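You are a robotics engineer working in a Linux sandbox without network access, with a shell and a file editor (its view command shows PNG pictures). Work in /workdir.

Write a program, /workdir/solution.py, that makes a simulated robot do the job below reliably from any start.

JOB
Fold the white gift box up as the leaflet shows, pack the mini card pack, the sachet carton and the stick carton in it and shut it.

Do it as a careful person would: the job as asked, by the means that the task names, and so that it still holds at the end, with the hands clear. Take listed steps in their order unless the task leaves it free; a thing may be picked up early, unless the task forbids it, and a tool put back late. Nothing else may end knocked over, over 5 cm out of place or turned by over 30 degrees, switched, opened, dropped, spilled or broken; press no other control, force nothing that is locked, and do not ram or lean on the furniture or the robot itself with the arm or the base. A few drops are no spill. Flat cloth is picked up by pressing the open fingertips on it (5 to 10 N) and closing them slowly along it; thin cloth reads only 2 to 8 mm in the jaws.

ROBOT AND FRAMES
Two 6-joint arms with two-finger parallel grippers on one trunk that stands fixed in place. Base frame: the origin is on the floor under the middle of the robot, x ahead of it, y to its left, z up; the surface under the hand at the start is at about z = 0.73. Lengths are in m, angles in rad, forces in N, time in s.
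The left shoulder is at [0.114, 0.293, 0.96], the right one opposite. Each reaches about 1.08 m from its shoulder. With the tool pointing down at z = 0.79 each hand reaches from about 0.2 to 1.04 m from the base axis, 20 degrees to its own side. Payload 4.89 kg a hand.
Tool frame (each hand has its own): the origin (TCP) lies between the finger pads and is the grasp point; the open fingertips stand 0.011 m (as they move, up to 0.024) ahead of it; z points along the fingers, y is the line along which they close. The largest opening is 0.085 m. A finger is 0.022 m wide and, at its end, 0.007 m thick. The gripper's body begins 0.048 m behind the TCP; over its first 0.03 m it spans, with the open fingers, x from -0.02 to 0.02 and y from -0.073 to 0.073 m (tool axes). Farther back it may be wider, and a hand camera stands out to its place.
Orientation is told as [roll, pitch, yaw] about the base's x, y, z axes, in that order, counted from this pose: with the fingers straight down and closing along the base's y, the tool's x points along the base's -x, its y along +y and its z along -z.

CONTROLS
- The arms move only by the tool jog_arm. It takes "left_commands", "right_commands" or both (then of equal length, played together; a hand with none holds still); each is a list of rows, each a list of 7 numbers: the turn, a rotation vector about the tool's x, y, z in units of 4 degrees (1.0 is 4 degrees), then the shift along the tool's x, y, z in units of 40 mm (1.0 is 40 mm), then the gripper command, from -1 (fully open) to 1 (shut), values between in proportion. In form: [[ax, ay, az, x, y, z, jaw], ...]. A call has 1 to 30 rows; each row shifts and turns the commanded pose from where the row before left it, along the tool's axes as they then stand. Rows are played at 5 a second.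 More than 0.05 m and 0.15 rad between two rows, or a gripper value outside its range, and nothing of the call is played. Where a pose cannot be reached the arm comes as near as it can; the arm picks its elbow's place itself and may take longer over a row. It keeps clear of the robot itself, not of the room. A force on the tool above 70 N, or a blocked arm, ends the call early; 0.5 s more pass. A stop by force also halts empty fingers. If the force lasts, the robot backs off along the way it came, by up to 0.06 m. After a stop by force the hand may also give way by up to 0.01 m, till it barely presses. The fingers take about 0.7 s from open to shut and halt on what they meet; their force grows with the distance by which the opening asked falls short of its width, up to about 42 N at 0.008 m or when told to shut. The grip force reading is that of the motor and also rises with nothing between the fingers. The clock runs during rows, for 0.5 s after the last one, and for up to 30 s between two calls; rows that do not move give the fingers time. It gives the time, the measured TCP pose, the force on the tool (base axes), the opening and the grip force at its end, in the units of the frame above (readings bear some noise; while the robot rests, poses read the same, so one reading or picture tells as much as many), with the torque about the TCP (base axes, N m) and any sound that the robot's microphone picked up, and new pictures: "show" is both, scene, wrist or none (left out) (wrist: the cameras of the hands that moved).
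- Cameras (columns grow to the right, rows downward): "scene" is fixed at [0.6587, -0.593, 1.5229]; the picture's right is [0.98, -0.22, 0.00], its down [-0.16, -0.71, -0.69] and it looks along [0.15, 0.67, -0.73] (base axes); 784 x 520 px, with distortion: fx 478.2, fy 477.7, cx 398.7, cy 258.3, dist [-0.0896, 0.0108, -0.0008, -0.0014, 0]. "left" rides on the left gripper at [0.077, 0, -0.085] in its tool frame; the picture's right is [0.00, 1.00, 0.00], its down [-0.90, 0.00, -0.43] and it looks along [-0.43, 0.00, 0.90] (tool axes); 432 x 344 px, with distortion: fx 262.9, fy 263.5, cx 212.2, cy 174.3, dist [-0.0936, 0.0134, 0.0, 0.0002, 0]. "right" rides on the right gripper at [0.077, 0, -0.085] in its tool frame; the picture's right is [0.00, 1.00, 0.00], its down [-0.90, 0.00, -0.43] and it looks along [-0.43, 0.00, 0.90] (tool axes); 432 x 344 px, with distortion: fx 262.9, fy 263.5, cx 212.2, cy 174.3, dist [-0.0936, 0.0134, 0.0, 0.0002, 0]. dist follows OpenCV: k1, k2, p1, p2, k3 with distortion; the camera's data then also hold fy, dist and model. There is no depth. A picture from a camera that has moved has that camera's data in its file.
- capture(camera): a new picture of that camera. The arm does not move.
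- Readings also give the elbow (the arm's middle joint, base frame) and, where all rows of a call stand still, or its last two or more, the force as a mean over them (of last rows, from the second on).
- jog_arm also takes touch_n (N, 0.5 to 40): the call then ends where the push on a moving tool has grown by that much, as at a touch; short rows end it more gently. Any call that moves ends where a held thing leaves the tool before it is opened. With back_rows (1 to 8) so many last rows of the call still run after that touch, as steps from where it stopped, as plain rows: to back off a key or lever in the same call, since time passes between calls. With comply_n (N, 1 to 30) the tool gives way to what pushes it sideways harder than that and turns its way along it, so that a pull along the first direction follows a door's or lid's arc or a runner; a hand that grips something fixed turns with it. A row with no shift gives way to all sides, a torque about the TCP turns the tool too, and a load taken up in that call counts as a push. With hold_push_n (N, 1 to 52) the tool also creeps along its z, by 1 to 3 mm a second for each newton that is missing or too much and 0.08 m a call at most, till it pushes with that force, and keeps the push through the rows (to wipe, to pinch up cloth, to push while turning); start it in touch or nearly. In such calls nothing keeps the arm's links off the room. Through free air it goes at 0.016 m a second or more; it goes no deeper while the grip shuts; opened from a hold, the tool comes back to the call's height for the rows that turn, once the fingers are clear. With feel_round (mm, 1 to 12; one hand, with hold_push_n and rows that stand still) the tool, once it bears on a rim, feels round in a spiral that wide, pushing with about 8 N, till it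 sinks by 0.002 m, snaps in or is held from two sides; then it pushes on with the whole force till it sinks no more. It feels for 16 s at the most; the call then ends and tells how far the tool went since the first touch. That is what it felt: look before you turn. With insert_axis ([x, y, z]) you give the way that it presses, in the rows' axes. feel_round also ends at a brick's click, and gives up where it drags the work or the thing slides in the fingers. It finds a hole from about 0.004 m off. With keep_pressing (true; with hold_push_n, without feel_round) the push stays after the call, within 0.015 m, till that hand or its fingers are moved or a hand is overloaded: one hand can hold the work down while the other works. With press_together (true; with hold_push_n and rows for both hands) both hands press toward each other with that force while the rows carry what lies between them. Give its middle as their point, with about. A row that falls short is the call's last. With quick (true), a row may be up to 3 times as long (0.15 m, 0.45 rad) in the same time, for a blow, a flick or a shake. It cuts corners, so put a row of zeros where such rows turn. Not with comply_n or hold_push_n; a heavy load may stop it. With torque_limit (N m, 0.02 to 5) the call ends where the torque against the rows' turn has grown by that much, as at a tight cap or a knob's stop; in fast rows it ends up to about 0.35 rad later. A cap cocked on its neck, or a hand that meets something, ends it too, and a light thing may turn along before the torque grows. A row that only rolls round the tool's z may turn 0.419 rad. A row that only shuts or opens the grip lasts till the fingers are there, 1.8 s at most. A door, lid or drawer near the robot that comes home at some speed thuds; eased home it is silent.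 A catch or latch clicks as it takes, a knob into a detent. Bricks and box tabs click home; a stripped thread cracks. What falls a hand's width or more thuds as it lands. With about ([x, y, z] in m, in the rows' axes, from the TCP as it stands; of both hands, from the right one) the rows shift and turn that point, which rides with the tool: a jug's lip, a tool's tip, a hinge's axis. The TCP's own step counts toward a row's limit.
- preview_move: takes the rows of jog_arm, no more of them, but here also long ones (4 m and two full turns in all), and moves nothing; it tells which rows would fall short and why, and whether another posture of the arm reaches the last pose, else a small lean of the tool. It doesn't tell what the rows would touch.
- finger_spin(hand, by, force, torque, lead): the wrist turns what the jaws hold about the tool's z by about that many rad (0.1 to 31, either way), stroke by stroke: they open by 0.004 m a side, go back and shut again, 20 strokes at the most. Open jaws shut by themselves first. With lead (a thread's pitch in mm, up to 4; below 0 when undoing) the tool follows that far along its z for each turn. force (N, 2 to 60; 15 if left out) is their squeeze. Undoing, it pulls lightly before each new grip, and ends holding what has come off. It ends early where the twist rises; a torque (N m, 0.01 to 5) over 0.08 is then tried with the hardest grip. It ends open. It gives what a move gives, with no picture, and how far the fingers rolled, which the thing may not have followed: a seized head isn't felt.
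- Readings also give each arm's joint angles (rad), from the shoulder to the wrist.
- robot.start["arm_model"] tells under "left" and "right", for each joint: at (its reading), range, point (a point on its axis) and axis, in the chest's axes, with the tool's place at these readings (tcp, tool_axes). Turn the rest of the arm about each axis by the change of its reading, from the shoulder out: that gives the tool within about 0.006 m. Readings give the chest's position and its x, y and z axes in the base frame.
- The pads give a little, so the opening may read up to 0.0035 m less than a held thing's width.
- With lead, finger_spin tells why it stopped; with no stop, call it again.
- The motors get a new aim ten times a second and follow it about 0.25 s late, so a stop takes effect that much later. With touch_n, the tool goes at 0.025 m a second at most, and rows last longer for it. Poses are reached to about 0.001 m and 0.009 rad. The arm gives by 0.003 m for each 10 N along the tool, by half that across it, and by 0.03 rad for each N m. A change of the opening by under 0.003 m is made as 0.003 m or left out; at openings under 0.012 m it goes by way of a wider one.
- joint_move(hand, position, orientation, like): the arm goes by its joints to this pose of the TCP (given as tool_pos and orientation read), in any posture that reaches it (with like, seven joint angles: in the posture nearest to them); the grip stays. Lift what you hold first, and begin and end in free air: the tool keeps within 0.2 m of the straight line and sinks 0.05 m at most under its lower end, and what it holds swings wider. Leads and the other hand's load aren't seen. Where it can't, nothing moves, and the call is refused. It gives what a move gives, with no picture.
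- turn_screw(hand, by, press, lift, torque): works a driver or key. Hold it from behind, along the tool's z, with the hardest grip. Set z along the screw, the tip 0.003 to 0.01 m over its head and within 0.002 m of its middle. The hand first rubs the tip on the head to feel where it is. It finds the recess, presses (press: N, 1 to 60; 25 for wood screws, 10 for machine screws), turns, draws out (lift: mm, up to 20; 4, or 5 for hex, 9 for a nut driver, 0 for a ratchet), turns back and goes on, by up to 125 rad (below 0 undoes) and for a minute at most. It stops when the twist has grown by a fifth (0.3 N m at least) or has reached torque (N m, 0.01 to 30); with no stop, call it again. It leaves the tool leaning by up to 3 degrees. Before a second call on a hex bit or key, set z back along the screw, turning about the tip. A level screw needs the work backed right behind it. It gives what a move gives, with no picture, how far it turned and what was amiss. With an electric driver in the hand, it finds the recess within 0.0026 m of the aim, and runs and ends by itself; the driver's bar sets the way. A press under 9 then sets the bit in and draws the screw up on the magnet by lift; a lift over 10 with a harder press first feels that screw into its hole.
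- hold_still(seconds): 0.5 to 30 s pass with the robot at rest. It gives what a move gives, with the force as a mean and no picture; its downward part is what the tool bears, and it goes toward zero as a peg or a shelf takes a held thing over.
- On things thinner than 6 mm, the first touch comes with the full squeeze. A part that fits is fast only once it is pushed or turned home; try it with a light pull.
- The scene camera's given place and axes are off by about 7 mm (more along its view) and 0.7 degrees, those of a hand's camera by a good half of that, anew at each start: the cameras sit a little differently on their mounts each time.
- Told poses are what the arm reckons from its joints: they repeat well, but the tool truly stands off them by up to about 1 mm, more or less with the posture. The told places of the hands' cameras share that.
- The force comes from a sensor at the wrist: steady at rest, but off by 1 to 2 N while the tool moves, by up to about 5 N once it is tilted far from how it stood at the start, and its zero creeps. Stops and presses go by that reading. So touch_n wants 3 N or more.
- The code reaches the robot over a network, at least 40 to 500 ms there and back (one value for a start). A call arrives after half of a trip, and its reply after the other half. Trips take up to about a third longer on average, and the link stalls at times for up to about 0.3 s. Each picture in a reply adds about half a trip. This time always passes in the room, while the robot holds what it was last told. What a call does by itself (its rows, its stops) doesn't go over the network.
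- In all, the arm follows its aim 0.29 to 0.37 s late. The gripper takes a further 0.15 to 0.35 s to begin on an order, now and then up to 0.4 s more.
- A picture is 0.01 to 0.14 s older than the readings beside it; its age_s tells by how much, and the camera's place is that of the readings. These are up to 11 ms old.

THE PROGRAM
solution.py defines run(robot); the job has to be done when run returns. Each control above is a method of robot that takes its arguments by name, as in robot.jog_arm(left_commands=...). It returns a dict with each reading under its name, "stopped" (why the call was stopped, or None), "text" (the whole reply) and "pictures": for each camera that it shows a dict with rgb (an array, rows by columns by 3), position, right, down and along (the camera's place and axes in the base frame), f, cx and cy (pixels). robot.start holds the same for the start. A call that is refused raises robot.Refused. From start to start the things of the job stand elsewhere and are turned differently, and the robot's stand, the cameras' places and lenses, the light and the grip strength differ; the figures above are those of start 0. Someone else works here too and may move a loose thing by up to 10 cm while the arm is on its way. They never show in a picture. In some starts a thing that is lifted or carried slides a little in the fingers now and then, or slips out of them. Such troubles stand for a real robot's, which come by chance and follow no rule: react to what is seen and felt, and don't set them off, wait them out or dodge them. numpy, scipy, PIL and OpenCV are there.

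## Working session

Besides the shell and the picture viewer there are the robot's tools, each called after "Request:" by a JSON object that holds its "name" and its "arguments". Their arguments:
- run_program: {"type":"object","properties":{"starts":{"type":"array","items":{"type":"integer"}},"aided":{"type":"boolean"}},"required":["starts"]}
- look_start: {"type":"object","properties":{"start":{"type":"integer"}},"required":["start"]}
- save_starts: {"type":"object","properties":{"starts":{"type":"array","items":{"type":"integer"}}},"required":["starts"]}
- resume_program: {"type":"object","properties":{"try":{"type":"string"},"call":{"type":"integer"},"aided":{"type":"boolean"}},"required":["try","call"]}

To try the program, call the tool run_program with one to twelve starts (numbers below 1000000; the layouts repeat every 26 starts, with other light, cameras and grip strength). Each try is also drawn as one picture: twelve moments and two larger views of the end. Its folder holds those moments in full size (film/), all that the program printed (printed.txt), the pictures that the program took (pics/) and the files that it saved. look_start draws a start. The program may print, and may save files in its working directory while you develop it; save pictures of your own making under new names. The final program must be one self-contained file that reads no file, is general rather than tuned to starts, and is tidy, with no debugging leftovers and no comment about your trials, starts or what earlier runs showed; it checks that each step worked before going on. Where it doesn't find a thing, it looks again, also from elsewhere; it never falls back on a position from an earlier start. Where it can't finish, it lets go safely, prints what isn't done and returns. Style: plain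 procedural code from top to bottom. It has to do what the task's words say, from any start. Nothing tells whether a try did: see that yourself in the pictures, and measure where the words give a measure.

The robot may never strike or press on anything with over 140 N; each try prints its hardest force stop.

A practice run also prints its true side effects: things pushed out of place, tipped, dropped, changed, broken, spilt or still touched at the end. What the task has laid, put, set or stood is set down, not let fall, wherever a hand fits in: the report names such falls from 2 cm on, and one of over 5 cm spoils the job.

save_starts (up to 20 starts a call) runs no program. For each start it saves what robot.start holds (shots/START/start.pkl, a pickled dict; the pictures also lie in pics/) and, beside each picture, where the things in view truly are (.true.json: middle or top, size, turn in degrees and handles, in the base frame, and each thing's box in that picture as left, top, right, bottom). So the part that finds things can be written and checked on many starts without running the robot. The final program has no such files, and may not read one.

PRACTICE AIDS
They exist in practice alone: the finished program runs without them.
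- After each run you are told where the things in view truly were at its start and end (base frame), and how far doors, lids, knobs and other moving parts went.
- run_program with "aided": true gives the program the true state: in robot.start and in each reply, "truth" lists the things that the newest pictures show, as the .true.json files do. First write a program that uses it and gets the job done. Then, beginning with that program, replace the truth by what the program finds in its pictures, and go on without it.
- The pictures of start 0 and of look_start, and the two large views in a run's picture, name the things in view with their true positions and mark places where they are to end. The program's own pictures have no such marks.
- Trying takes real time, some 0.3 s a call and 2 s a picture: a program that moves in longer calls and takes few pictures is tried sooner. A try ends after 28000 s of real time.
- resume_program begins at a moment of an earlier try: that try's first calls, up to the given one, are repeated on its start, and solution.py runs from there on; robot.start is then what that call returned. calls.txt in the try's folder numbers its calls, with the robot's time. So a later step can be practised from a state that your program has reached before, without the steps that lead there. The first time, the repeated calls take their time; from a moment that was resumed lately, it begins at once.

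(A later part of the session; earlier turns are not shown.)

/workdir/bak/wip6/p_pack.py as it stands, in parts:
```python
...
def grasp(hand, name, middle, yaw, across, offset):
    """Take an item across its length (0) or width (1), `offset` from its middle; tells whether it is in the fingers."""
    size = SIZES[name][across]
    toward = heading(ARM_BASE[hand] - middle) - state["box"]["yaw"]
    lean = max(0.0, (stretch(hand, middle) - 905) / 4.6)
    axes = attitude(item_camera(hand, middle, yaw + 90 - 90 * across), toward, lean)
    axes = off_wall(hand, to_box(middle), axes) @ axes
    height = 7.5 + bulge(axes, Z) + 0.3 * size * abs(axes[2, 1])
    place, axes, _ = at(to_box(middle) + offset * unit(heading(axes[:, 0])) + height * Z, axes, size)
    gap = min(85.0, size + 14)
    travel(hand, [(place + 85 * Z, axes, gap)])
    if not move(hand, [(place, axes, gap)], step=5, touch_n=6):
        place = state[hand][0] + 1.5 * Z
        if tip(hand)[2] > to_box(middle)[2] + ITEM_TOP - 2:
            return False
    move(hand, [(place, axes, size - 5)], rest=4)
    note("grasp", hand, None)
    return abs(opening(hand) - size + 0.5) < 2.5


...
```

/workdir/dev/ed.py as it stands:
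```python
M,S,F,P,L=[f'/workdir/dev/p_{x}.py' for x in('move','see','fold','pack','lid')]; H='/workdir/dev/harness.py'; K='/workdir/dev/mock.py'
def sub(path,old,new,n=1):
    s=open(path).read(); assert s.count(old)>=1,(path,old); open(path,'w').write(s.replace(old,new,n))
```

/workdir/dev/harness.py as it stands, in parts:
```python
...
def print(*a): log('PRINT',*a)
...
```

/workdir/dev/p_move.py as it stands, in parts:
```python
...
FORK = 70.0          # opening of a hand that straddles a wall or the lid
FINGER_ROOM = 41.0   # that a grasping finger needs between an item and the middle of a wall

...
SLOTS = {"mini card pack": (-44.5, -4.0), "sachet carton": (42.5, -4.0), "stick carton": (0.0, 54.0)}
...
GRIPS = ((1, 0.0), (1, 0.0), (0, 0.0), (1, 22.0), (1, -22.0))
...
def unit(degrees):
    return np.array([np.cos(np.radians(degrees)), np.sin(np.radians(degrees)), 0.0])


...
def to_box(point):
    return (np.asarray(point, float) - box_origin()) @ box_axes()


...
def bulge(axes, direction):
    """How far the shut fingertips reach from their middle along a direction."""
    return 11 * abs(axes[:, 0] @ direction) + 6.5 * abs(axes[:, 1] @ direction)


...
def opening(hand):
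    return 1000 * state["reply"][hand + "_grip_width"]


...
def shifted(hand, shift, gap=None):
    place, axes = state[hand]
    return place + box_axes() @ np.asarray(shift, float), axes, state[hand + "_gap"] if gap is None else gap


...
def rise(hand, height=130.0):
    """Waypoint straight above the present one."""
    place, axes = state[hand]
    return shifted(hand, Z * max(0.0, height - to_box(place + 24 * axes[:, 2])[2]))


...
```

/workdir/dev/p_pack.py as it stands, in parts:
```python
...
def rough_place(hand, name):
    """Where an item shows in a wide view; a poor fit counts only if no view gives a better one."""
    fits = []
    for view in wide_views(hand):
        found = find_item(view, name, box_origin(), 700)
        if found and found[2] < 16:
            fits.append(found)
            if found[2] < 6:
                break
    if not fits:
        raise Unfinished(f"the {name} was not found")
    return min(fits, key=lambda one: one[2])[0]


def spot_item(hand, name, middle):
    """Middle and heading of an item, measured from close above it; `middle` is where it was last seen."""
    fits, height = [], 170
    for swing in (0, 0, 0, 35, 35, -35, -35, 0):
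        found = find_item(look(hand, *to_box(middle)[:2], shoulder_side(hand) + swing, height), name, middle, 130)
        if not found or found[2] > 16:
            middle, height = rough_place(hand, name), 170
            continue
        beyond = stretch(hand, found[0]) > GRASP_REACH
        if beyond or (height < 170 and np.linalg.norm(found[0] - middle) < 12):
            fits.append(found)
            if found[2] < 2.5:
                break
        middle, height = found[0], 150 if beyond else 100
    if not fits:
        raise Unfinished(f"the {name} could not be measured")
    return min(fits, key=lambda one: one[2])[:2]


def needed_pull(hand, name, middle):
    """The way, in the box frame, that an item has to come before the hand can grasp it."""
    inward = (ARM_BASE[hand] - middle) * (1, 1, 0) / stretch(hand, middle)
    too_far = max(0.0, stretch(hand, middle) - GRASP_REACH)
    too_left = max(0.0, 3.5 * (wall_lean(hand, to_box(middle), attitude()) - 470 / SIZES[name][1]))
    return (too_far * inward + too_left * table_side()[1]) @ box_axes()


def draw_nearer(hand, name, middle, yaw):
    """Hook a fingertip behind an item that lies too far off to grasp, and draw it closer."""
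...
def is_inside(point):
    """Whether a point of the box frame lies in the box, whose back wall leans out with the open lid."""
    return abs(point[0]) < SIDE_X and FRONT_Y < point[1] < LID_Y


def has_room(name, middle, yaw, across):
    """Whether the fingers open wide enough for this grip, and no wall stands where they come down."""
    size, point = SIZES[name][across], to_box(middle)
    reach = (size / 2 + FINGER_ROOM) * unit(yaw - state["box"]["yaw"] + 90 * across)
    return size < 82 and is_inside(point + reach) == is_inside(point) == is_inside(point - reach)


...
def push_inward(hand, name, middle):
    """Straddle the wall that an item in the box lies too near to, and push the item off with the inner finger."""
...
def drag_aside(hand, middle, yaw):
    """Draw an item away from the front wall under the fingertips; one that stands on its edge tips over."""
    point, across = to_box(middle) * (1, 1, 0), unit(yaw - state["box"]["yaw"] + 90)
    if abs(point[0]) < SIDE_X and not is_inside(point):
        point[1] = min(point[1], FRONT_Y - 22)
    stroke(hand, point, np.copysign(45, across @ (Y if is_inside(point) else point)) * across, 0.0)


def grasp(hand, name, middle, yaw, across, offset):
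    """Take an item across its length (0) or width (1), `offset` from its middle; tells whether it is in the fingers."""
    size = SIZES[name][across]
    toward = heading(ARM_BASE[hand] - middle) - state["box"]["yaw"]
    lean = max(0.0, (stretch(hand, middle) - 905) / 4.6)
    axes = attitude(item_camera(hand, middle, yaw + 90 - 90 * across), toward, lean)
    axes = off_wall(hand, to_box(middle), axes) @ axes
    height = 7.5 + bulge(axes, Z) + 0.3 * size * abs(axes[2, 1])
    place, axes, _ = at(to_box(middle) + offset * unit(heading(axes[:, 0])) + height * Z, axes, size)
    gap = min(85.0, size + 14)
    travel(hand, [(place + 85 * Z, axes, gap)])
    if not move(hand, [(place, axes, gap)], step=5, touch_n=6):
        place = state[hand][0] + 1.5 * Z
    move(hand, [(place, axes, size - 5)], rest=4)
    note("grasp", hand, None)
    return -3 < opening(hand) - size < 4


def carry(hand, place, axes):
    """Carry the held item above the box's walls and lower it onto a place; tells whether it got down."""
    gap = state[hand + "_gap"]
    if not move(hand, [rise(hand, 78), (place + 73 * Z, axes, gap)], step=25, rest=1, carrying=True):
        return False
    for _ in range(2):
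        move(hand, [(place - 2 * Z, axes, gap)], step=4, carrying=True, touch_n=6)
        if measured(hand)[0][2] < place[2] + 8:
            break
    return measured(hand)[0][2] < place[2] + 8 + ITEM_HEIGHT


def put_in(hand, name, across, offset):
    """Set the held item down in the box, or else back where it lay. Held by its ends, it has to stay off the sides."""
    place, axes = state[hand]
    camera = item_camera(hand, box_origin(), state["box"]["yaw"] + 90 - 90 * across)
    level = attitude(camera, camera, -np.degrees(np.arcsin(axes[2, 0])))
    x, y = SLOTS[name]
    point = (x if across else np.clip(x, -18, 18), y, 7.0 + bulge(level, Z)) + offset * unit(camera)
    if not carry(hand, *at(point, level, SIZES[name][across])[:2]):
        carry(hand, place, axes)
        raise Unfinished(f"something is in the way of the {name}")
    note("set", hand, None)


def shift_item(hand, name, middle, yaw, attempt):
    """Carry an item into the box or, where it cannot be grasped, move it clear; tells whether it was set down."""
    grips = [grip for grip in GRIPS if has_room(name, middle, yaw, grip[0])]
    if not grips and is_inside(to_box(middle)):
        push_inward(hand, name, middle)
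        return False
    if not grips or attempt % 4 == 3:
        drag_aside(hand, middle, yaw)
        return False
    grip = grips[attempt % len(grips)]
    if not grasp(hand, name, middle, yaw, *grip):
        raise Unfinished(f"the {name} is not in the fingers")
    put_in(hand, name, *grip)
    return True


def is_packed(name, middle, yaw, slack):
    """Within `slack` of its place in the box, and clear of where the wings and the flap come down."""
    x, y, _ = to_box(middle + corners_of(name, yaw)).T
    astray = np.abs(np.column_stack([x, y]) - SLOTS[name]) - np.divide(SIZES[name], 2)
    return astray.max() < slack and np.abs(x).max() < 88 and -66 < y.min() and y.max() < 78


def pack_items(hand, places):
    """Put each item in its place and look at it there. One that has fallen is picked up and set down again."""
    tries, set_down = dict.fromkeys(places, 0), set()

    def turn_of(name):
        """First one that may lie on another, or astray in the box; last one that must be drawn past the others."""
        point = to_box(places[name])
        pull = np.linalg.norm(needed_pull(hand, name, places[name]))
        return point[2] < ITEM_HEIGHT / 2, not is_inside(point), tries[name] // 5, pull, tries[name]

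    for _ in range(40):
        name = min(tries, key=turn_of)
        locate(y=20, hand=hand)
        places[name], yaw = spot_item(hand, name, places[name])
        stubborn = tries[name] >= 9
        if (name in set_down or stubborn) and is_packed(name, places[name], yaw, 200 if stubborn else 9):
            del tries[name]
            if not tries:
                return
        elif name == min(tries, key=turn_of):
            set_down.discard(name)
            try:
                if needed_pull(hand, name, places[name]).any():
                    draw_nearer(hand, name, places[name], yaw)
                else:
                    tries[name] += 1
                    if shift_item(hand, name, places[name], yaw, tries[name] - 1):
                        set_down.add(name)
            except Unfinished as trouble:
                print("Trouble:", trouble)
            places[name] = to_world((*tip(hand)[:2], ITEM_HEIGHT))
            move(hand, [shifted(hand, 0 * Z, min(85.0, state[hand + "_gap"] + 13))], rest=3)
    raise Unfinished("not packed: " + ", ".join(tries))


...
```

```bash
cd /workdir && dev/dl 100
```

```text
#### 100
== droppack t616 11:02:06 cpu1
 item6 sach r [  -7. -288.] r0.4 err [-1.6  0.9] -0 z742
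grasp r t640 [  -7. -290.    8.] F [1. 1. 1.] w47.6 
DROP sachet carton -100 mini [ -55. -355.   12.] y-35 | sach [ 34. -97.  46.] y23 | stic [ -93. -410.   12.] y-34 t645
PRINT Trouble: test slip
 item15 sach r [  50. -107.] r6.3 err [ 3.5 -1.4] -0 z753
touch r t680 [  50. -103.   16.] F [ 0. -0.  2.] w0.0 
dragged r t684 [  48. -147.   15.] F [0. 2. 4.] w0.0 
 item18 sach r [  52. -150.] r0.5 err [-2.2 -0.1] -2 z738
grasp r t708 [  74. -151.    7.] F [1. 0. 0.] w43.2 
PRINT Trouble: the sachet carton is not in the fingers
 item21 sach r [  -9. -132.] r0.5 err [-2.7  0.5] -2 z738
touch r t727 [ -10. -132.   16.] F [-1.  0.  0.] w0.0 
dragged r t731 [ -10. -176.   16.] F [-0.  2.  4.] w0.0 
 item24 sach r [ -10. -174.] r0.5 err [-2.9  0.4] -1 z738
grasp r t754 [ -10. -175.    7.] F [1. 0. 1.] w47.6 
DROP sachet carton -75 mini [ -56. -355.   12.] y-35 | sach [21. -9. 11.] y-0 | stic [ -94. -410.   12.] y-34 t757
PRINT Trouble: test slip
 item27 sach r [22. -8.] r0.6 err [-1.2  0.2] -1 z741
grasp r t778 [22. -9.  8.] F [0. 1. 2.] w47.6 
set r t784 [43. -5.  7.] F [ 0. -0.  4.] w47.6 
 item35 mini r [ -34. -326.] r0.4 err [-1.3  0.6] -0 z742
grasp r t840 [ -34. -326.    7.] F [-1.  0. -0.] w52.0 
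DROP mini card pack -95 mini [ -39. -108.   26.] y4 | sach [41. -4. 11.] y1 | stic [ -93. -410.   12.] y-34 t845
PRINT Trouble: test slip
 item44 mini r [ -45. -116.] r6.0 err [9.5 2. ] 11 z756
grasp r t882 [ -39. -120.    9.] F [-0.  0.  0.] w80.4 
DROP mini card pack -80 mini [-44. -49.  29.] y2 | sach [41. -4. 11.] y1 | stic [ -94. -410.   12.] y-34 t885
PRINT Trouble: test slip
 item53 mini r [-49. -60.] r5.8 err [12.1  3.1] -1 z759
touch r t922 [ -41. -105.   17.] F [ 0. -1.  1.] w70.4 
dragged r t926 [-42. -69.  11.] F [-0. -1.  0.] w70.4 
 item56 mini r [-42.   4.] r0.5 err [-0.7  1.2] -1 z741
touch r t945 [-42.   5.  19.] F [-0. -1.  1.] w0.0 
dragged r t949 [-41.  49.  19.] F [-0. -2.  4.] w0.0 
 item59 mini r [-40.  46.] r0.9 err [-0.6  1.4] -1 z741
grasp r t976 [-41.  46.   8.] F [-0.  0.  1.] w54.8 
set r t984 [-45.  -5.   8.] F [0. 0. 0.] w54.8 
 item63 mini r [-37.  52.] r1.7 err [-1.2  1.7] 2 z741
grasp r t1012 [-37.  51.   9.] F [-1. -0.  2.] w54.8 
set r t1019 [-45.  -5.   9.] F [-1.  1.  1.] w54.8 
END mini [-48.  -6.  11.] y-0 | sach [ 32. -69.  11.] y-2 | stic [ -63. -354.   12.] y-31
FAIL Unfinished('the box was not found again') ['droppack:1637', 'pack:1337', 'pack_items:1305', 'locate:798']
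left [581.3  92.7 206.8] F [ 0.3  0.1 -0.3] q [ 40. -13.   0. 129. 116.  90. -21.]
right [-19.8  49.5 250.3] F [0. 0. 0.] q [-11.  19.   0.  91. 107.  76.  78.]
time: 1032.6
fwg:95 fl:78 nw:94 fbe:87 bw:23 nbe:92 fs:89 wt:92 ns:89 iw:88
```

```bash
cd /workdir && cat > /tmp/e.py <<'EOF'
exec(open('dev/ed.py').read())
s=open(P).read()
a=s.index('def shift_item'); b=s.index('def is_packed(')
s=s[:a]+'''def shift_item(hand, name, middle, yaw, missed):
    """Carry an item into the box or, where no grip is left, move it clear; tells whether it was set down."""
    grips = [grip for grip in GRIPS if has_room(name, middle, yaw, grip[0])]
    failures = missed.pop(name, 0)
    if not grips and is_inside(to_box(middle)):
        push_inward(hand, name, middle)
    elif failures >= len(grips):
        drag_aside(hand, middle, yaw)
    elif grasp(hand, name, middle, yaw, *grips[failures]):
        put_in(hand, name, *grips[failures])
        return True
    else:
        missed[name] = failures + 1
        print(f"Trouble: the {name} is not in the fingers")
    return False


'''+s[b:]
open(P,'w').write(s)
sub(P,'return -3 < opening(hand) - size < 4','return abs(opening(hand) - size + 0.5) < 2.5')
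sub(P,'tries, set_down = dict.fromkeys(places, 0), set()','tries, missed, set_down = dict.fromkeys(places, 0), {}, set()')
sub(P,'yaw, tries[name] - 1)','yaw, missed)')
sub(P,'tries[name] >= 9','tries[name] >= 10')
sub(P,'return size < 82 and','return size < 78 and')
sub(P,'''Set the held item down in the box, or else back where it lay. Held by its ends, it has to stay off the sides.''','''Set the held item down in the box, or else back where it lay.''')
sub(P,'''    x, y = SLOTS[name]
    point = (x if across else np.clip(x, -18, 18), y, 7.0 + bulge(level, Z)) + offset * unit(camera)''','''    point = (*SLOTS[name], 7.0 + bulge(level, Z)) + offset * unit(camera)''')
sub(P,'np.copysign(45, across @ (Y if is_inside(point) else point)) * across','np.copysign(45, across @ (-point if is_inside(point) else point)) * across')
sub(P,'"""Draw an item away from the front wall under the fingertips;','"""Draw an item away from the walls under the fingertips;')
EOF
python /tmp/e.py; dev/dt 70 54 "dict(mini=[-95,-80],sach=[-100,-75],stic=[-90,-50])"
```

```text
resume 070_start54 ['194', '616.2', 's', 'hold_still']
```

Request:
{"name": "resume_program", "arguments": {"try": "070_start54", "call": 194, "aided": true}}

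```text
start 54: the program ran to its end; ended at 1629 s after 497 calls; force stops 0; side effects: gift cards was dropped, not set down; mini card pack was let fall 5 cm into its place; picture: runs/101_start54/film.png
truly, at the start (base frame, m): white gift box middle [0.661, -0.377, 0.731], turned 136.0 degrees; mini card pack middle [0.944, -0.113, 0.742], turned 99.0 degrees; white gift box inside top [0.66, -0.378, 0.733], turned 136.0 degrees; sachet carton middle [0.865, -0.126, 0.742], turned 98.0 degrees; stick carton middle [1.01, -0.102, 0.742], turned 100.0 degrees; white gift box right back ear middle [0.493, -0.364, 0.731], turned to 0.0 degrees (shut 90.0, open 0.0); white gift box right side middle [0.567, -0.286, 0.731], turned to 0.0 degrees (shut 90.0, open 0.0); white gift box back wall middle [0.585, -0.457, 0.731], turned to -0.0 degrees (shut 90.0, open 0.0); white gift box right lid wing middle [0.423, -0.453, 0.731], turned to 0.0 degrees (shut 90.0, open 0.0); white gift box lid middle [0.512, -0.533, 0.731], turned to 0.0 degrees (shut 90.0, open 0.0); white gift box right front ear middle [0.641, -0.209, 0.731], turned to -0.0 degrees (shut 90.0, open 0.0); white gift box front wall middle [0.738, -0.297, 0.731], turned to -0.0 degrees (shut 90.0, open 0.0); white gift box left back ear middle [0.681, -0.545, 0.731], turned to 0.0 degrees (shut 90.0, open 0.0); white gift box wall top middle [0.76, -0.273, 0.731], turned to -0.0 degrees (shut 90.0, open 0.0); white gift box left side middle [0.756, -0.467, 0.731], turned to 0.0 degrees (shut 90.0, open 0.0); white gift box left lid wing middle [0.596, -0.618, 0.731], turned to 0.0 degrees (shut 90.0, open 0.0)
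truly, at the end (base frame, m): white gift box middle [0.643, -0.337, 0.731], turned 132.0 degrees; mini card pack middle [0.701, -0.337, 0.741], turned -47.0 degrees; white gift box inside top [0.642, -0.339, 0.733], turned 132.0 degrees; sachet carton middle [0.613, -0.308, 0.741], turned -55.0 degrees; stick carton middle [1.01, -0.102, 0.742], turned 100.0 degrees; white gift box wall top middle [0.701, -0.285, 0.789], turned to 91.4 degrees (shut 90.0, open 0.0); white gift box inner wall middle [0.698, -0.287, 0.761], turned to 87.9 degrees (shut 90.0, open 0.0); white gift box front wall middle [0.703, -0.282, 0.761], turned to 89.5 degrees (shut 90.0, open 0.0); white gift box left side middle [0.711, -0.413, 0.761], turned to 89.5 degrees (shut 90.0, open 0.0); white gift box left back ear middle [0.633, -0.444, 0.761], turned to 87.8 degrees (shut 90.0, open 0.0); white gift box right side middle [0.574, -0.262, 0.761], turned to 89.3 degrees (shut 90.0, open 0.0); white gift box right back ear middle [0.537, -0.336, 0.761], turned to 92.0 degrees (shut 90.0, open 0.0); white gift box back wall middle [0.562, -0.411, 0.742], turned to 20.9 degrees (shut 90.0, open 0.0); white gift box left lid wing middle [0.556, -0.545, 0.8], turned to 95.0 degrees (shut 90.0, open 0.0); white gift box lid middle [0.489, -0.477, 0.778], turned to -1.1 degrees (shut 90.0, open 0.0); white gift box right lid wing middle [0.428, -0.404, 0.8], turned to 94.5 degrees (shut 90.0, open 0.0)
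truly, parts that move: white gift box right back ear turns from 90 (shut) to 0 (open) degrees: 0 at the start, 0 to 92.1 on the way, 92 at the end; white gift box right side turns from 90 (shut) to 0 (open) degrees: 0 at the start, 0 to 89.4 on the way, 89.3 at the end; white gift box back wall turns from 90 (shut) to 0 (open) degrees: -0 at the start, -0 to 23.6 on the way, 20.9 at the end; white gift box right lid wing turns from 90 (shut) to 0 (open) degrees: 0 at the start, 0 to 94.6 on the way, 94.5 at the end; white gift box lid turns from 90 (shut) to 0 (open) degrees: 0 at the start, -1.1 to 0 on the way, -1.1 at the end; white gift box right front ear turns from 90 (shut) to 0 (open) degrees: -0 at the start, -0 to 89.6 on the way, 89.6 at the end; white gift box front wall turns from 90 (shut) to 0 (open) degrees: -0 at the start, -0 to 89.5 on the way, 89.5 at the end; white gift box left back ear turns from 90 (shut) to 0 (open) degrees: 0 at the start, 0 to 88 on the way, 87.8 at the end
```

```bash
cd /workdir && dev/dl 101;  dev/dt 69 59 "dict(mini=[-105,-90],sach=[-110,-85],stic=[-100,-30])"
```

```text
#### 101
== droppack t616 11:05:52 cpu1
 item6 sach r [  -7. -289.] r0.4 err [-1.5  0.9] -0 z742
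grasp r t640 [  -8. -288.    8.] F [ 0. -0.  2.] w47.2 
DROP sachet carton -100 mini [ -54. -355.   12.] y-35 | sach [  24. -100.   47.] y37 | stic [ -93. -410.   12.] y-34 t645
PRINT Trouble: test slip
 item15 sach r [  24. -111.] r6.2 err [7.6 7.6] -51 z777
touch r t677 [  18. -100.   74.] F [ 1.  0. -1.] w0.0 
dragged r t681 [  14. -145.   50.] F [-0.  0.  0.] w0.0 
 item24 sach r [  22. -120.] r4.8 err [4.9 2.9] -53 z770
touch r t720 [  17. -112.   16.] F [0. 1. 1.] w0.0 
dragged r t724 [  54. -138.   15.] F [-2.  2.  3.] w0.0 
 item27 sach r [  71. -151.] r0.5 err [-2.9  0.6] 0 z738
grasp r t748 [  71. -151.   15.] F [-0. -0.  6.] w43.6 
PRINT Trouble: the sachet carton is not in the fingers
 item30 sach r [  32. -146.] r0.5 err [-2.1  0.9] -0 z738
grasp r t769 [  32. -147.    8.] F [0. 1. 0.] w47.6 
DROP sachet carton -75 mini [ -56. -359.   12.] y-36 | sach [24. -7. 11.] y12 | stic [ -95. -414.   12.] y-35 t772
PRINT Trouble: test slip
 item33 sach r [26. -7.] r0.6 err [-1.1  0.9] -0 z741
grasp r t792 [25. -6.  7.] F [-0.  1.  0.] w47.6 
set r t799 [42. -4.  7.] F [-0.  1.  0.] w47.6 
 item41 mini r [ -34. -330.] r0.4 err [-1.5  0.8] -1 z742
grasp r t853 [ -34. -331.    8.] F [-1. -0.  3.] w52.0 
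DROP mini card pack -95 mini [-45. -97.  45.] y14 | sach [40. -4. 11.] y-1 | stic [ -95. -414.   12.] y-35 t858
PRINT Trouble: test slip
 item50 mini r [ -33. -125.] r5.8 err [10.3  2.9] -1 z756
touch r t892 [ -27. -129.   52.] F [1. 0. 0.] w0.0 
dragged r t896 [ -26. -174.   40.] F [-0.  0.  0.] w0.0 
 item53 mini r [ -25. -147.] r0.9 err [-2.9  0.1] 0 z738
grasp r t920 [ -25. -147.    7.] F [-1. -0.  1.] w52.0 
DROP mini card pack -80 mini [-40. -51.  29.] y-2 | sach [40. -4. 11.] y-0 | stic [ -93. -415.   12.] y-34 t923
PRINT Trouble: test slip
 item62 mini r [-40. -59.] r3.3 err [6.2 5.2] 0 z759
touch r t958 [ -40. -105.   19.] F [0. 0. 0.] w70.0 
dragged r t962 [-39. -69.  15.] F [-1. -1.  2.] w71.6 
 item65 mini r [-39. -46.] r0.7 err [-1.   0.9] -1 z741
touch r t982 [ -39. -106.   18.] F [-0. -1.  2.] w70.0 
dragged r t985 [-39. -70.  16.] F [-1. -1.  3.] w71.2 
 item68 mini r [-39. -44.] r0.9 err [-1.4  0.6] 0 z741
touch r t1006 [ -39. -106.   19.] F [-1. -1.  2.] w70.0 
dragged r t1009 [-39. -70.  16.] F [-1. -3.  2.] w71.2 
 item71 mini r [-40. -44.] r0.9 err [-0.3  0.7] 0 z741
touch r t1029 [ -40. -107.   19.] F [-1.  0.  1.] w70.0 
dragged r t1032 [-40. -70.  14.] F [-0. -2.  2.] w71.6 
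 item74 mini r [-39. -44.] r0.9 err [-0.9  0.4] 0 z741
touch r t1052 [ -39. -106.   18.] F [-0. -0.  1.] w70.0 
dragged r t1056 [-40. -70.  16.] F [ 2. -1.  2.] w71.2 
 item77 mini r [-39. -44.] r0.9 err [-1.2  0.8] 0 z741
touch r t1076 [ -39. -107.   19.] F [ 0. -0.  0.] w70.0 
dragged r t1079 [-39. -70.  16.] F [ 1. -2.  2.] w71.2 
 item80 mini r [-40. -44.] r0.7 err [-1.2  0.5] -2 z741
touch r t1099 [ -40. -106.   19.] F [-0.  0.  1.] w70.0 
dragged r t1103 [-40. -70.  17.] F [ 0. -0.  2.] w70.8 
 item83 mini r [-39. -44.] r0.6 err [-1.5  1.1] -2 z741
touch r t1123 [ -40. -106.   18.] F [-0. -0.  1.] w70.0 
dragged r t1126 [-39. -70.  15.] F [ 1. -1.  2.] w71.6 
 item86 mini r [-40. -44.] r0.7 err [-0.5  0.8] -2 z741
touch r t1146 [ -40. -107.   19.] F [ 1. -2.  1.] w70.0 
dragged r t1150 [-40. -70.  16.] F [ 3. -2.  2.] w71.2 
 item89 mini r [-39. -44.] r0.9 err [-0.7  0.6] 0 z741
touch r t1170 [ -40. -106.   19.] F [0. 0. 1.] w70.0 
dragged r t1173 [-39. -70.  15.] F [ 2. -1.  2.] w71.2 
 item92 mini r [-39. -44.] r0.7 err [-0.7  0.6] -2 z741
touch r t1193 [ -39. -106.   19.] F [-0. -1.  1.] w70.0 
dragged r t1196 [-40. -70.  15.] F [-1. -2.  2.] w71.2 
 item95 mini r [-39. -44.] r0.9 err [-1.4  1.4] 0 z741
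touch r t1217 [ -39. -107.   19.] F [-0. -1.  1.] w70.0 
dragged r t1220 [-39. -70.  16.] F [ 1. -1.  2.] w71.2 
 item98 mini r [-39. -44.] r0.8 err [-1.4  0.6] 0 z741
touch r t1240 [ -39. -106.   19.] F [ 0. -0.  2.] w70.0 
dragged r t1244 [-40. -69.  16.] F [ 1. -2.  3.] w71.2 
 item101 mini r [-39. -44.] r0.7 err [-0.2  0.3] -2 z741
touch r t1264 [ -39. -106.   19.] F [-0.  0.  1.] w70.0 
dragged r t1267 [-40. -70.  15.] F [-0. -1.  2.] w71.2 
 item104 mini r [-39. -44.] r0.7 err [-0.7  0.8] -2 z741
touch r t1287 [ -39. -106.   19.] F [-1. -0.  1.] w70.0 
dragged r t1290 [-39. -70.  15.] F [-1. -2.  2.] w71.2 
 item107 mini r [-39. -44.] r0.7 err [-0.7  0.5] -1 z741
touch r t1310 [ -40. -106.   19.] F [ 0. -1.  1.] w70.0 
dragged r t1314 [-40. -70.  16.] F [ 1. -1.  2.] w70.8 
 item110 mini r [-39. -45.] r0.7 err [-0.9  1. ] -1 z741
touch r t1334 [ -40. -106.   19.] F [-0. -1.  0.] w70.0 
dragged r t1338 [-40. -70.  15.] F [ 0. -2.  1.] w71.2 
 item113 mini r [-39. -44.] r0.7 err [-1.4  0.1] -1 z741
touch r t1358 [ -39. -105.   18.] F [-1. -0.  2.] w70.0 
dragged r t1361 [-39. -70.  16.] F [-1. -1.  2.] w71.2 
 item116 mini r [-40. -44.] r0.7 err [-0.2  0.7] -1 z741
touch r t1382 [ -40. -107.   19.] F [ 1. -1.  2.] w70.0 
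dragged r t1385 [-40. -71.  15.] F [ 1. -1.  2.] w71.2 
 item119 mini r [-39. -44.] r0.7 err [-0.9  1.4] -1 z741
touch r t1405 [ -39. -106.   19.] F [-1. -0.  1.] w70.0 
dragged r t1408 [-39. -70.  15.] F [ 0. -2.  2.] w71.2 
 item122 mini r [-39. -44.] r0.7 err [-1.1  0.7] -2 z741
touch r t1429 [ -39. -106.   19.] F [0. 1. 1.] w70.0 
dragged r t1432 [-40. -70.  15.] F [-1. -1.  2.] w71.2 
 item125 mini r [-39. -44.] r0.6 err [-0.4  1. ] -1 z741
touch r t1452 [ -39. -106.   19.] F [-1. -1.  1.] w70.0 
dragged r t1456 [-39. -70.  15.] F [-2. -0.  2.] w71.2 
 item128 mini r [-39. -44.] r0.6 err [-0.7  0.5] -2 z741
touch r t1476 [ -39. -106.   19.] F [0. 0. 1.] w70.0 
dragged r t1479 [-39. -70.  14.] F [ 1. -1.  2.] w71.2 
 item131 mini r [-39. -44.] r0.7 err [-1.2  0.9] -2 z741
touch r t1500 [ -39. -106.   18.] F [-1.  0.  0.] w70.0 
dragged r t1503 [-39. -70.  15.] F [ 1. -1.  1.] w71.2 
 item134 mini r [-39. -44.] r0.7 err [-1.4  1.2] -2 z741
touch r t1523 [ -40. -106.   19.] F [-0.  0.  0.] w70.0 
dragged r t1526 [-39. -70.  14.] F [ 1. -0.  2.] w71.6 
 item137 mini r [-39. -44.] r0.6 err [-0.2  0.9] -2 z741
touch r t1547 [ -39. -106.   19.] F [-0.  0. -0.] w70.0 
dragged r t1550 [-39. -70.  14.] F [-0. -1.  2.] w71.2 
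 item140 mini r [-39. -44.] r0.7 err [-0.6  0.6] -1 z741
touch r t1570 [ -39. -106.   18.] F [-0. -1.  2.] w70.8 
dragged r t1574 [-39. -70.  16.] F [ 1. -2.  2.] w72.0 
 item143 mini r [-39. -44.] r0.7 err [-1.   0.9] -1 z741
touch r t1594 [ -39. -107.   19.] F [0. 0. 0.] w70.8 
dragged r t1598 [-39. -71.  15.] F [ 0. -1.  1.] w72.4 
 item146 mini r [-39. -44.] r0.7 err [-1.2  1.3] -1 z741
touch r t1619 [ -39. -106.   19.] F [-0.  0.  1.] w70.4 
dragged r t1622 [-39. -70.  14.] F [ 1. -1.  4.] w72.0 
END mini [-40. -43.  11.] y1 | sach [40.  2. 11.] y-7 | stic [ -74. -430.   12.] y-32
FAIL Unfinished('not packed: mini card pack, stick carton') ['droppack:1637', 'pack:1337', 'pack_items:1325']
left [579.3   4.2 206.4] F [ 0.2 -0.7  0.4] q [ 39. -13.   0. 129. 116.  90. -21.]
right [-38.5 -69.6 111.6] F [ 0.   0.  -0.3] q [ -3.  33.   0.  92. 124.  90.  45.]
time: 1625.9
wt:91 iw:88 fw:90 fs:90 fbe:88 ns:89 nbe:92 bw:21 fwg:95 l:-1 nw:94
resume 069_start59 ['200', '612.8', 's', 'hold_still']
```

```bash
cd /workdir && cat > /tmp/e.py <<'EOF'
exec(open('dev/ed.py').read())
sub(P,'''"""Middle and heading of an item, measured from close above it; `middle` is where it was last seen."""''','''"""Middle, heading and misfit of an item, measured from close above it; `middle` is where it was last seen."""''')
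sub(P,'return min(fits, key=lambda one: one[2])[:2]','return min(fits, key=lambda one: one[2])')
s=open(P).read()
a=s.index('def shift_item'); b=s.index('def is_packed(')
s=s[:a]+'''def shift_item(hand, name, found, missed):
    """Carry an item into the box or else move it to where it can be grasped; tells whether it was set down."""
    middle, yaw, misfit = found
    grips = [grip for grip in GRIPS if has_room(name, middle, yaw, grip[0])]
    failures = missed.pop(name, 0)
    if needed_pull(hand, name, middle).any():
        draw_nearer(hand, name, middle, yaw)
    elif not grips and is_inside(to_box(middle)) and misfit < FLAT_MISFIT:
        push_inward(hand, name, middle)
    elif failures >= (len(grips) if misfit < FLAT_MISFIT else min(1, len(grips))):
        drag_aside(hand, middle, yaw)
    elif grasp(hand, name, middle, yaw, *grips[failures]):
        put_in(hand, name, *grips[failures])
        return True
    else:
        missed[name] = failures + 1
        print(f"Trouble: the {name} is not in the fingers")
    return False


'''+s[b:]
open(P,'w').write(s)
EOF
sed -n '/^def pack_items/,/^def pack()/p' dev/p_pack.py
```

```text
def pack_items(hand, places):
    """Put each item in its place and look at it there. One that has fallen is picked up and set down again."""
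    tries, missed, set_down = dict.fromkeys(places, 0), {}, set()

    def turn_of(name):
        """First one that may lie on another, or astray in the box; last one that must be drawn past the others."""
        point = to_box(places[name])
        pull = np.linalg.norm(needed_pull(hand, name, places[name]))
        return point[2] < ITEM_HEIGHT / 2, not is_inside(point), tries[name] // 5, pull, tries[name]

    for _ in range(40):
        name = min(tries, key=turn_of)
        locate(y=20, hand=hand)
        places[name], yaw = spot_item(hand, name, places[name])
        stubborn = tries[name] >= 10
        if (name in set_down or stubborn) and is_packed(name, places[name], yaw, 200 if stubborn else 9):
            del tries[name]
            if not tries:
                return
        elif name == min(tries, key=turn_of):
            set_down.discard(name)
            try:
                if needed_pull(hand, name, places[name]).any():
                    draw_nearer(hand, name, places[name], yaw)
                else:
                    tries[name] += 1
                    if shift_item(hand, name, places[name], yaw, missed):
                        set_down.add(name)
            except Unfinished as trouble:
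                print("Trouble:", trouble)
            places[name] = to_world((*tip(hand)[:2], ITEM_HEIGHT))
            move(hand, [shifted(hand, 0 * Z, min(85.0, state[hand + "_gap"] + 13))], rest=3)
    raise Unfinished("not packed: " + ", ".join(tries))


def pack():
```

```bash
cd /workdir && cat > /tmp/e.py <<'EOF'
exec(open('dev/ed.py').read())
sub(P,'''"""Middle and heading of an item, measured from close above it; `middle` is where it was last seen."""''','''"""Middle, heading and misfit of an item, measured from close above it; `middle` is where it was last seen."""''')
sub(P,'return min(fits, key=lambda one: one[2])[:2]','return min(fits, key=lambda one: one[2])')
sub(P,'''def shift_item(hand, name, middle, yaw, missed):''','''def shift_item(hand, name, middle, yaw, lying_flat, missed):''')
sub(P,'''    if not grips and is_inside(to_box(middle)):''','''    if not grips and lying_flat and is_inside(to_box(middle)):''')
sub(P,'''        places[name], yaw = spot_item(hand, name, places[name])''','''        places[name], yaw, misfit = spot_item(hand, name, places[name])''')
sub(P,'''yaw, missed):
                        set_down''','''yaw, misfit < 3, missed):
                        set_down''')
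sub(P,'''        elif name == min(tries, key=turn_of):
''','''        elif tries[name] >= 14:
            break
        elif name == min(tries, key=turn_of):
''')
EOF
python /tmp/e.py; dev/dt 69 59 "dict(mini=[-105,-90],sach=[-110,-85],stic=[-100,-30])"
```

```text
resume 069_start59 ['200', '612.8', 's', 'hold_still']
```

Request:
{"name": "resume_program", "arguments": {"try": "069_start59", "call": 200, "aided": true}}

```text
start 59: the program ran to its end; ended at 1277 s after 390 calls; force stops 0; side effects: gift sticks was dropped, not set down; stick carton was let fall 5 cm into its place; picture: runs/102_start59/film.png
truly, at the start (base frame, m): white gift box middle [0.803, 0.065, 0.731], turned 163.0 degrees; mini card pack middle [0.844, 0.438, 0.742], turned -95.0 degrees; white gift box inside top [0.803, 0.063, 0.733], turned 163.0 degrees; sachet carton middle [0.924, 0.431, 0.742], turned -96.0 degrees; stick carton middle [0.777, 0.443, 0.742], turned -94.0 degrees; white gift box right lid wing middle [0.625, -0.111, 0.731], turned to 0.0 degrees (shut 90.0, open 0.0); white gift box right back ear middle [0.647, 0.0, 0.731], turned to 0.0 degrees (shut 90.0, open 0.0); white gift box lid middle [0.741, -0.142, 0.731], turned to 0.0 degrees (shut 90.0, open 0.0); white gift box back wall middle [0.771, -0.041, 0.731], turned to -0.0 degrees (shut 90.0, open 0.0); white gift box lid flap middle [0.711, -0.239, 0.731], turned to 0.0 degrees (shut 90.0, open 0.0); white gift box right side middle [0.678, 0.103, 0.731], turned to 0.0 degrees (shut 90.0, open 0.0); white gift box left lid wing middle [0.854, -0.18, 0.731], turned to 0.0 degrees (shut 90.0, open 0.0); white gift box left back ear middle [0.897, -0.076, 0.731],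 turned to 0.0 degrees (shut 90.0, open 0.0); white gift box right front ear middle [0.709, 0.206, 0.731], turned to -0.0 degrees (shut 90.0, open 0.0); white gift box left side middle [0.928, 0.027, 0.731], turned to 0.0 degrees (shut 90.0, open 0.0); white gift box front wall middle [0.835, 0.171, 0.731], turned to -0.0 degrees (shut 90.0, open 0.0)
truly, at the end (base frame, m): white gift box middle [0.745, -0.065, 0.731], turned -180.0 degrees; mini card pack middle [0.785, -0.061, 0.741], turned 179.0 degrees; white gift box inside top [0.745, -0.067, 0.733], turned -180.0 degrees; sachet carton middle [0.702, -0.06, 0.741], turned 180.0 degrees; stick carton middle [0.747, -0.119, 0.741], turned -180.0 degrees; white gift box lid middle [0.745, -0.072, 0.788], turned to 93.0 degrees (shut 90.0, open 0.0); white gift box wall top middle [0.744, 0.013, 0.789], turned to 91.0 degrees (shut 90.0, open 0.0); white gift box left lid wing middle [0.84, -0.069, 0.766], turned to 94.3 degrees (shut 90.0, open 0.0); white gift box back wall middle [0.745, -0.148, 0.761], turned to 87.9 degrees (shut 90.0, open 0.0); white gift box left side middle [0.846, -0.065, 0.761], turned to 89.7 degrees (shut 90.0, open 0.0); white gift box lid flap middle [0.744, 0.005, 0.762], turned to 86.8 degrees (shut 90.0, open 0.0); white gift box left back ear middle [0.817, -0.143, 0.761], turned to 89.5 degrees (shut 90.0, open 0.0); white gift box inner wall middle [0.744, 0.009, 0.761], turned to 88.3 degrees (shut 90.0, open 0.0); white gift box front wall middle [0.744, 0.016, 0.761], turned to 89.5 degrees (shut 90.0, open 0.0); white gift box right lid wing middle [0.65, -0.07, 0.766], turned to 96.1 degrees (shut 90.0, open 0.0); white gift box right back ear middle [0.673, -0.144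, 0.761], turned to 89.8 degrees (shut 90.0, open 0.0)
truly, parts that move: white gift box right lid wing turns from 90 (shut) to 0 (open) degrees: 0 at the start, 0 to 163.2 on the way, 96.1 at the end; white gift box right back ear turns from 90 (shut) to 0 (open) degrees: 0 at the start, -44.6 to 158.2 on the way, 89.8 at the end; white gift box lid turns from 90 (shut) to 0 (open) degrees: 0 at the start, -1 to 93 on the way, 93 at the end; white gift box back wall turns from 90 (shut) to 0 (open) degrees: -0 at the start, -0.1 to 90.4 on the way, 87.9 at the end; white gift box lid flap turns from 90 (shut) to 0 (open) degrees: 0 at the start, 0 to 133.5 on the way, 86.8 at the end; white gift box right side turns from 90 (shut) to 0 (open) degrees: 0 at the start, 0 to 151.1 on the way, 89.7 at the end; white gift box left lid wing turns from 90 (shut) to 0 (open) degrees: 0 at the start, 0 to 160.3 on the way, 94.3 at the end; white gift box left back ear turns from 90 (shut) to 0 (open) degrees: 0 at the start, -27.9 to 153 on the way, 89.5 at the end
```

```bash
cd /workdir && sed -i 's/\\|heard"/\\|heard\\|test slip"/' dev/dl; dev/dl 102;  dev/dt 70 55 "dict(mini=[-85,-75],sach=[-95,-60],stic=[-80,-110])"
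```

```text
#### 102
== droppack t613 11:19:31 cpu1
 item3 stic s [ -42. -478.] r1.0 err [ 2.4 -1.1] 1 z742
 survey4 [740.4 -36.5] 180 [0.79, 0.86] err [-0.4 -0.5] 0.3 wt:86/91 iw:94/88
 item7 mini l [-105. -474.] r0.3 err [-0.4 -0.5] -0 z742
grasp l t648 [-105. -474.    8.] F [0. 0. 0.] w52.1 
DROP mini card pack -105 mini [ -50. -139.    8.] y8 | sach [-185. -467.   12.] y84 | stic [ -38. -480.   12.] y86 t653
 item13 sach l [-185. -466.] r0.4 err [-0.5  0. ] -0 z742
grasp l t684 [-184. -466.    7.] F [ 1. -0.  3.] w47.6 
DROP sachet carton -110 mini [ -50. -139.    8.] y8 | sach [  18. -117.   33.] y3 | stic [ -39. -479.   12.] y86 t690
 item25 stic l [ -38. -480.] r0.4 err [-0.1 -0.2] -0 z742
grasp l t733 [ -39. -480.    8.] F [0. 1. 1.] w26.0 
DROP stick carton -100 mini [ -50. -140.    8.] y8 | sach [  19. -118.   33.] y4 | stic [ 14. -87.   8.] y9 t738
 item31 mini l [ -45. -170.] r0.8 err [-2.6  0.7] 1 z738
grasp l t766 [ -45. -170.    7.] F [ 0. -0.  0.] w52.1 
DROP mini card pack -90 mini [ -42. -126.   18.] y9 | sach [  27. -148.   24.] y13 | stic [  18. -119.    8.] y12 t769
 item43 sach l [  15. -145.] r6.0 err [ 8.8 -3.3] 2 z754
touch l t806 [  19. -140.   48.] F [-0. -0.  0.] w0.0 
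dragged l t810 [  31. -184.   44.] F [ 0. -1. -1.] w0.0 
 item55 stic l [  28. -116.] r5.8 err [-13.1  -3. ] 2 z738
grasp l t851 [  28. -115.   31.] F [-1.  0.  8.] w71.7 
PRINT Trouble: the stick carton is not in the fingers
 item67 mini l [ -43. -121.] r1.6 err [-1.6 -2.4] 3 z748
touch l t893 [ -43. -122.   28.] F [-0.  0.  1.] w0.0 
dragged l t897 [ -34. -165.   28.] F [-0.  2.  2.] w0.0 
 item73 sach l [  41. -199.] r0.8 err [-0.4  0.9] -1 z738
grasp l t926 [  41. -199.   16.] F [ 1. -0.  9.] w34.7 
PRINT Trouble: the sachet carton is not in the fingers
 item85 stic l [  36. -159.] r5.7 err [-9.  -2.4] -1 z738
grasp l t967 [  40. -158.   16.] F [0. 0. 2.] w21.3 
PRINT Trouble: the stick carton is not in the fingers
 item97 mini l [ -32. -169.] r1.4 err [-0.9 -2. ] 4 z748
grasp l t1008 [ -32. -170.    8.] F [-1. -0.  1.] w53.2 
set l t1015 [-44.  -3.   8.] F [-1.  0. -0.] w52.9 
 item103 sach l [  42. -198.] r0.7 err [-1.7  0.8] 0 z738
grasp l t1041 [  42. -197.   16.] F [1. 1. 6.] w44.0 
PRINT Trouble: the sachet carton is not in the fingers
 item109 stic l [  32. -162.] r1.2 err [-2.2  0.1] 0 z738
grasp l t1068 [  31. -162.    7.] F [ 0. -0.  1.] w73.9 
DROP stick carton -30 mini [-43.  -5.  11.] y-1 | sach [  42. -200.    8.] y17 | stic [11. 22. 23.] y-2 t1071
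 item113 stic l [12. 22.] r0.7 err [-1.2 -0.2] -5 z753
grasp l t1093 [13. 22. 24.] F [ 1. -0.  1.] w26.0 
set l t1100 [ 1. 54. 21.] F [-0. -0.  0.] w25.5 
 item119 sach l [  43. -201.] r0.7 err [-1.9  1.4] 1 z738
grasp l t1127 [  65. -194.    7.] F [1. 1. 0.] w47.9 
DROP sachet carton -85 mini [-43.  -5.  11.] y-1 | sach [  38. -128.    8.] y-1 | stic [-5. 53. 11.] y-0 t1130
 item122 sach l [  40. -129.] r0.7 err [-1.8  1. ] 1 z738
touch l t1147 [  39. -129.   16.] F [-0.  0.  1.] w0.0 
dragged l t1151 [  39. -174.   16.] F [0. 1. 2.] w0.0 
 item125 sach l [  40. -174.] r0.6 err [-2.2  0.4] -0 z738
grasp l t1172 [  39. -174.    8.] F [ 0. -0.  0.] w47.6 
set l t1179 [41. -4. 11.] F [-0. -0.  1.] w47.6 
 item128 sach l [41. -5.] r0.8 err [-0.5 -0.3] 1 z741
END mini [-43.  -5.  11.] y-1 | sach [40. -5. 11.] y-0 | stic [-5. 53. 11.] y-0
== shut_box t1194 11:23:40 cpu14
 item stic r none 133
DONE t1277 11:24:19
resume 070_start55 ['193', '598.6', 's', 'hold_still']
```

```bash
cd /workdir && python - <<'EOF'
exec(open('dev/ed.py').read())
sub(P,'[rise(hand, 78), (place + 73 * Z, axes, gap)]','[shifted(hand, LIFT * Z), (place + LIFT * Z, axes, gap)]')
sub(M,'FINGER_ROOM = 41.0 ','LIFT = 73.0          # that takes a held item over the walls\nFINGER_ROOM = 41.0 ')
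EOF
dev/dt 70 55 "dict(mini=[-85,-75],sach=[-95,-60],stic=[-30])"
```

```text
resume 070_start55 ['193', '598.6', 's', 'hold_still']
```

Request:
{"name": "resume_program", "arguments": {"try": "070_start55", "call": 193, "aided": true}}

```text
start 55: the program ran to its end; ended at 940 s after 175 calls; force stops 0; side effects: mini card pack was let fall 4 cm into its place; picture: runs/103_start55/film.png
truly, at the start (base frame, m): white gift box middle [0.695, -0.421, 0.731], turned 134.0 degrees; mini card pack middle [0.89, -0.117, 0.742], turned 130.0 degrees; white gift box inside top [0.694, -0.422, 0.733], turned 134.0 degrees; sachet carton middle [0.829, -0.168, 0.742], turned 129.0 degrees; stick carton middle [0.941, -0.074, 0.742], turned 131.0 degrees; white gift box lid middle [0.538, -0.57, 0.731], turned to 0.0 degrees (shut 90.0, open 0.0); white gift box right lid wing middle [0.453, -0.486, 0.731], turned to 0.0 degrees (shut 90.0, open 0.0); white gift box back wall middle [0.615, -0.497, 0.731], turned to -0.0 degrees (shut 90.0, open 0.0); white gift box right back ear middle [0.527, -0.4, 0.731], turned to 0.0 degrees (shut 90.0, open 0.0); white gift box lid flap middle [0.465, -0.639, 0.731], turned to 0.0 degrees (shut 90.0, open 0.0); white gift box left lid wing middle [0.618, -0.659, 0.731], turned to 0.0 degrees (shut 90.0, open 0.0); white gift box right side middle [0.605, -0.326, 0.731], turned to 0.0 degrees (shut 90.0, open 0.0); white gift box left back ear middle [0.707, -0.59, 0.731], turned to 0.0 degrees (shut 90.0, open 0.0); white gift box left side middle [0.785, -0.515, 0.731], turned to 0.0 degrees (shut 90.0, open 0.0); white gift box right front ear middle [0.683, -0.252, 0.731], turned to -0.0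 degrees (shut 90.0, open 0.0); white gift box front wall middle [0.775, -0.344, 0.731], turned to -0.0 degrees (shut 90.0, open 0.0)
truly, at the end (base frame, m): white gift box middle [0.659, -0.321, 0.731], turned 134.0 degrees; mini card pack middle [0.719, -0.317, 0.741], turned 133.0 degrees; white gift box inside top [0.658, -0.322, 0.733], turned 134.0 degrees; sachet carton middle [0.829, -0.168, 0.742], turned 129.0 degrees; stick carton middle [0.941, -0.074, 0.742], turned 131.0 degrees; white gift box wall top middle [0.716, -0.266, 0.79], turned to 88.8 degrees (shut 90.0, open 0.0); white gift box inner wall middle [0.713, -0.269, 0.761], turned to 90.5 degrees (shut 90.0, open 0.0); white gift box front wall middle [0.718, -0.264, 0.761], turned to 89.5 degrees (shut 90.0, open 0.0); white gift box left side middle [0.73, -0.394, 0.761], turned to 89.4 degrees (shut 90.0, open 0.0); white gift box left back ear middle [0.653, -0.428, 0.761], turned to 88.7 degrees (shut 90.0, open 0.0); white gift box right side middle [0.588, -0.248, 0.761], turned to 89.3 degrees (shut 90.0, open 0.0); white gift box right back ear middle [0.553, -0.323, 0.761], turned to 92.0 degrees (shut 90.0, open 0.0); white gift box back wall middle [0.581, -0.397, 0.742], turned to 21.0 degrees (shut 90.0, open 0.0); white gift box lid middle [0.51, -0.466, 0.778], turned to -1.2 degrees (shut 90.0, open 0.0); gift tray middle [0.881, -0.125, 0.736], turned 130.0 degrees; white gift box right lid wing middle [0.447, -0.395, 0.8], turned to 94.9 degrees (shut 90.0, open 0.0)
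truly, parts that move: white gift box lid turns from 90 (shut) to 0 (open) degrees: 0 at the start, -1.2 to 5.7 on the way, -1.2 at the end; white gift box right lid wing turns from 90 (shut) to 0 (open) degrees: 0 at the start, 0 to 160.9 on the way, 94.9 at the end; white gift box back wall turns from 90 (shut) to 0 (open) degrees: -0 at the start, -0.4 to 66 on the way, 21 at the end; white gift box right back ear turns from 90 (shut) to 0 (open) degrees: 0 at the start, -43.2 to 158.9 on the way, 92 at the end; white gift box lid flap turns from 90 (shut) to 0 (open) degrees: 0 at the start, 0 to 133.2 on the way, 78 at the end; white gift box left lid wing turns from 90 (shut) to 0 (open) degrees: 0 at the start, 0 to 160.7 on the way, 94.8 at the end; white gift box right side turns from 90 (shut) to 0 (open) degrees: 0 at the start, 0 to 150.7 on the way, 89.3 at the end; white gift box left back ear turns from 90 (shut) to 0 (open) degrees: 0 at the start, -28.6 to 155 on the way, 88.7 at the end
```

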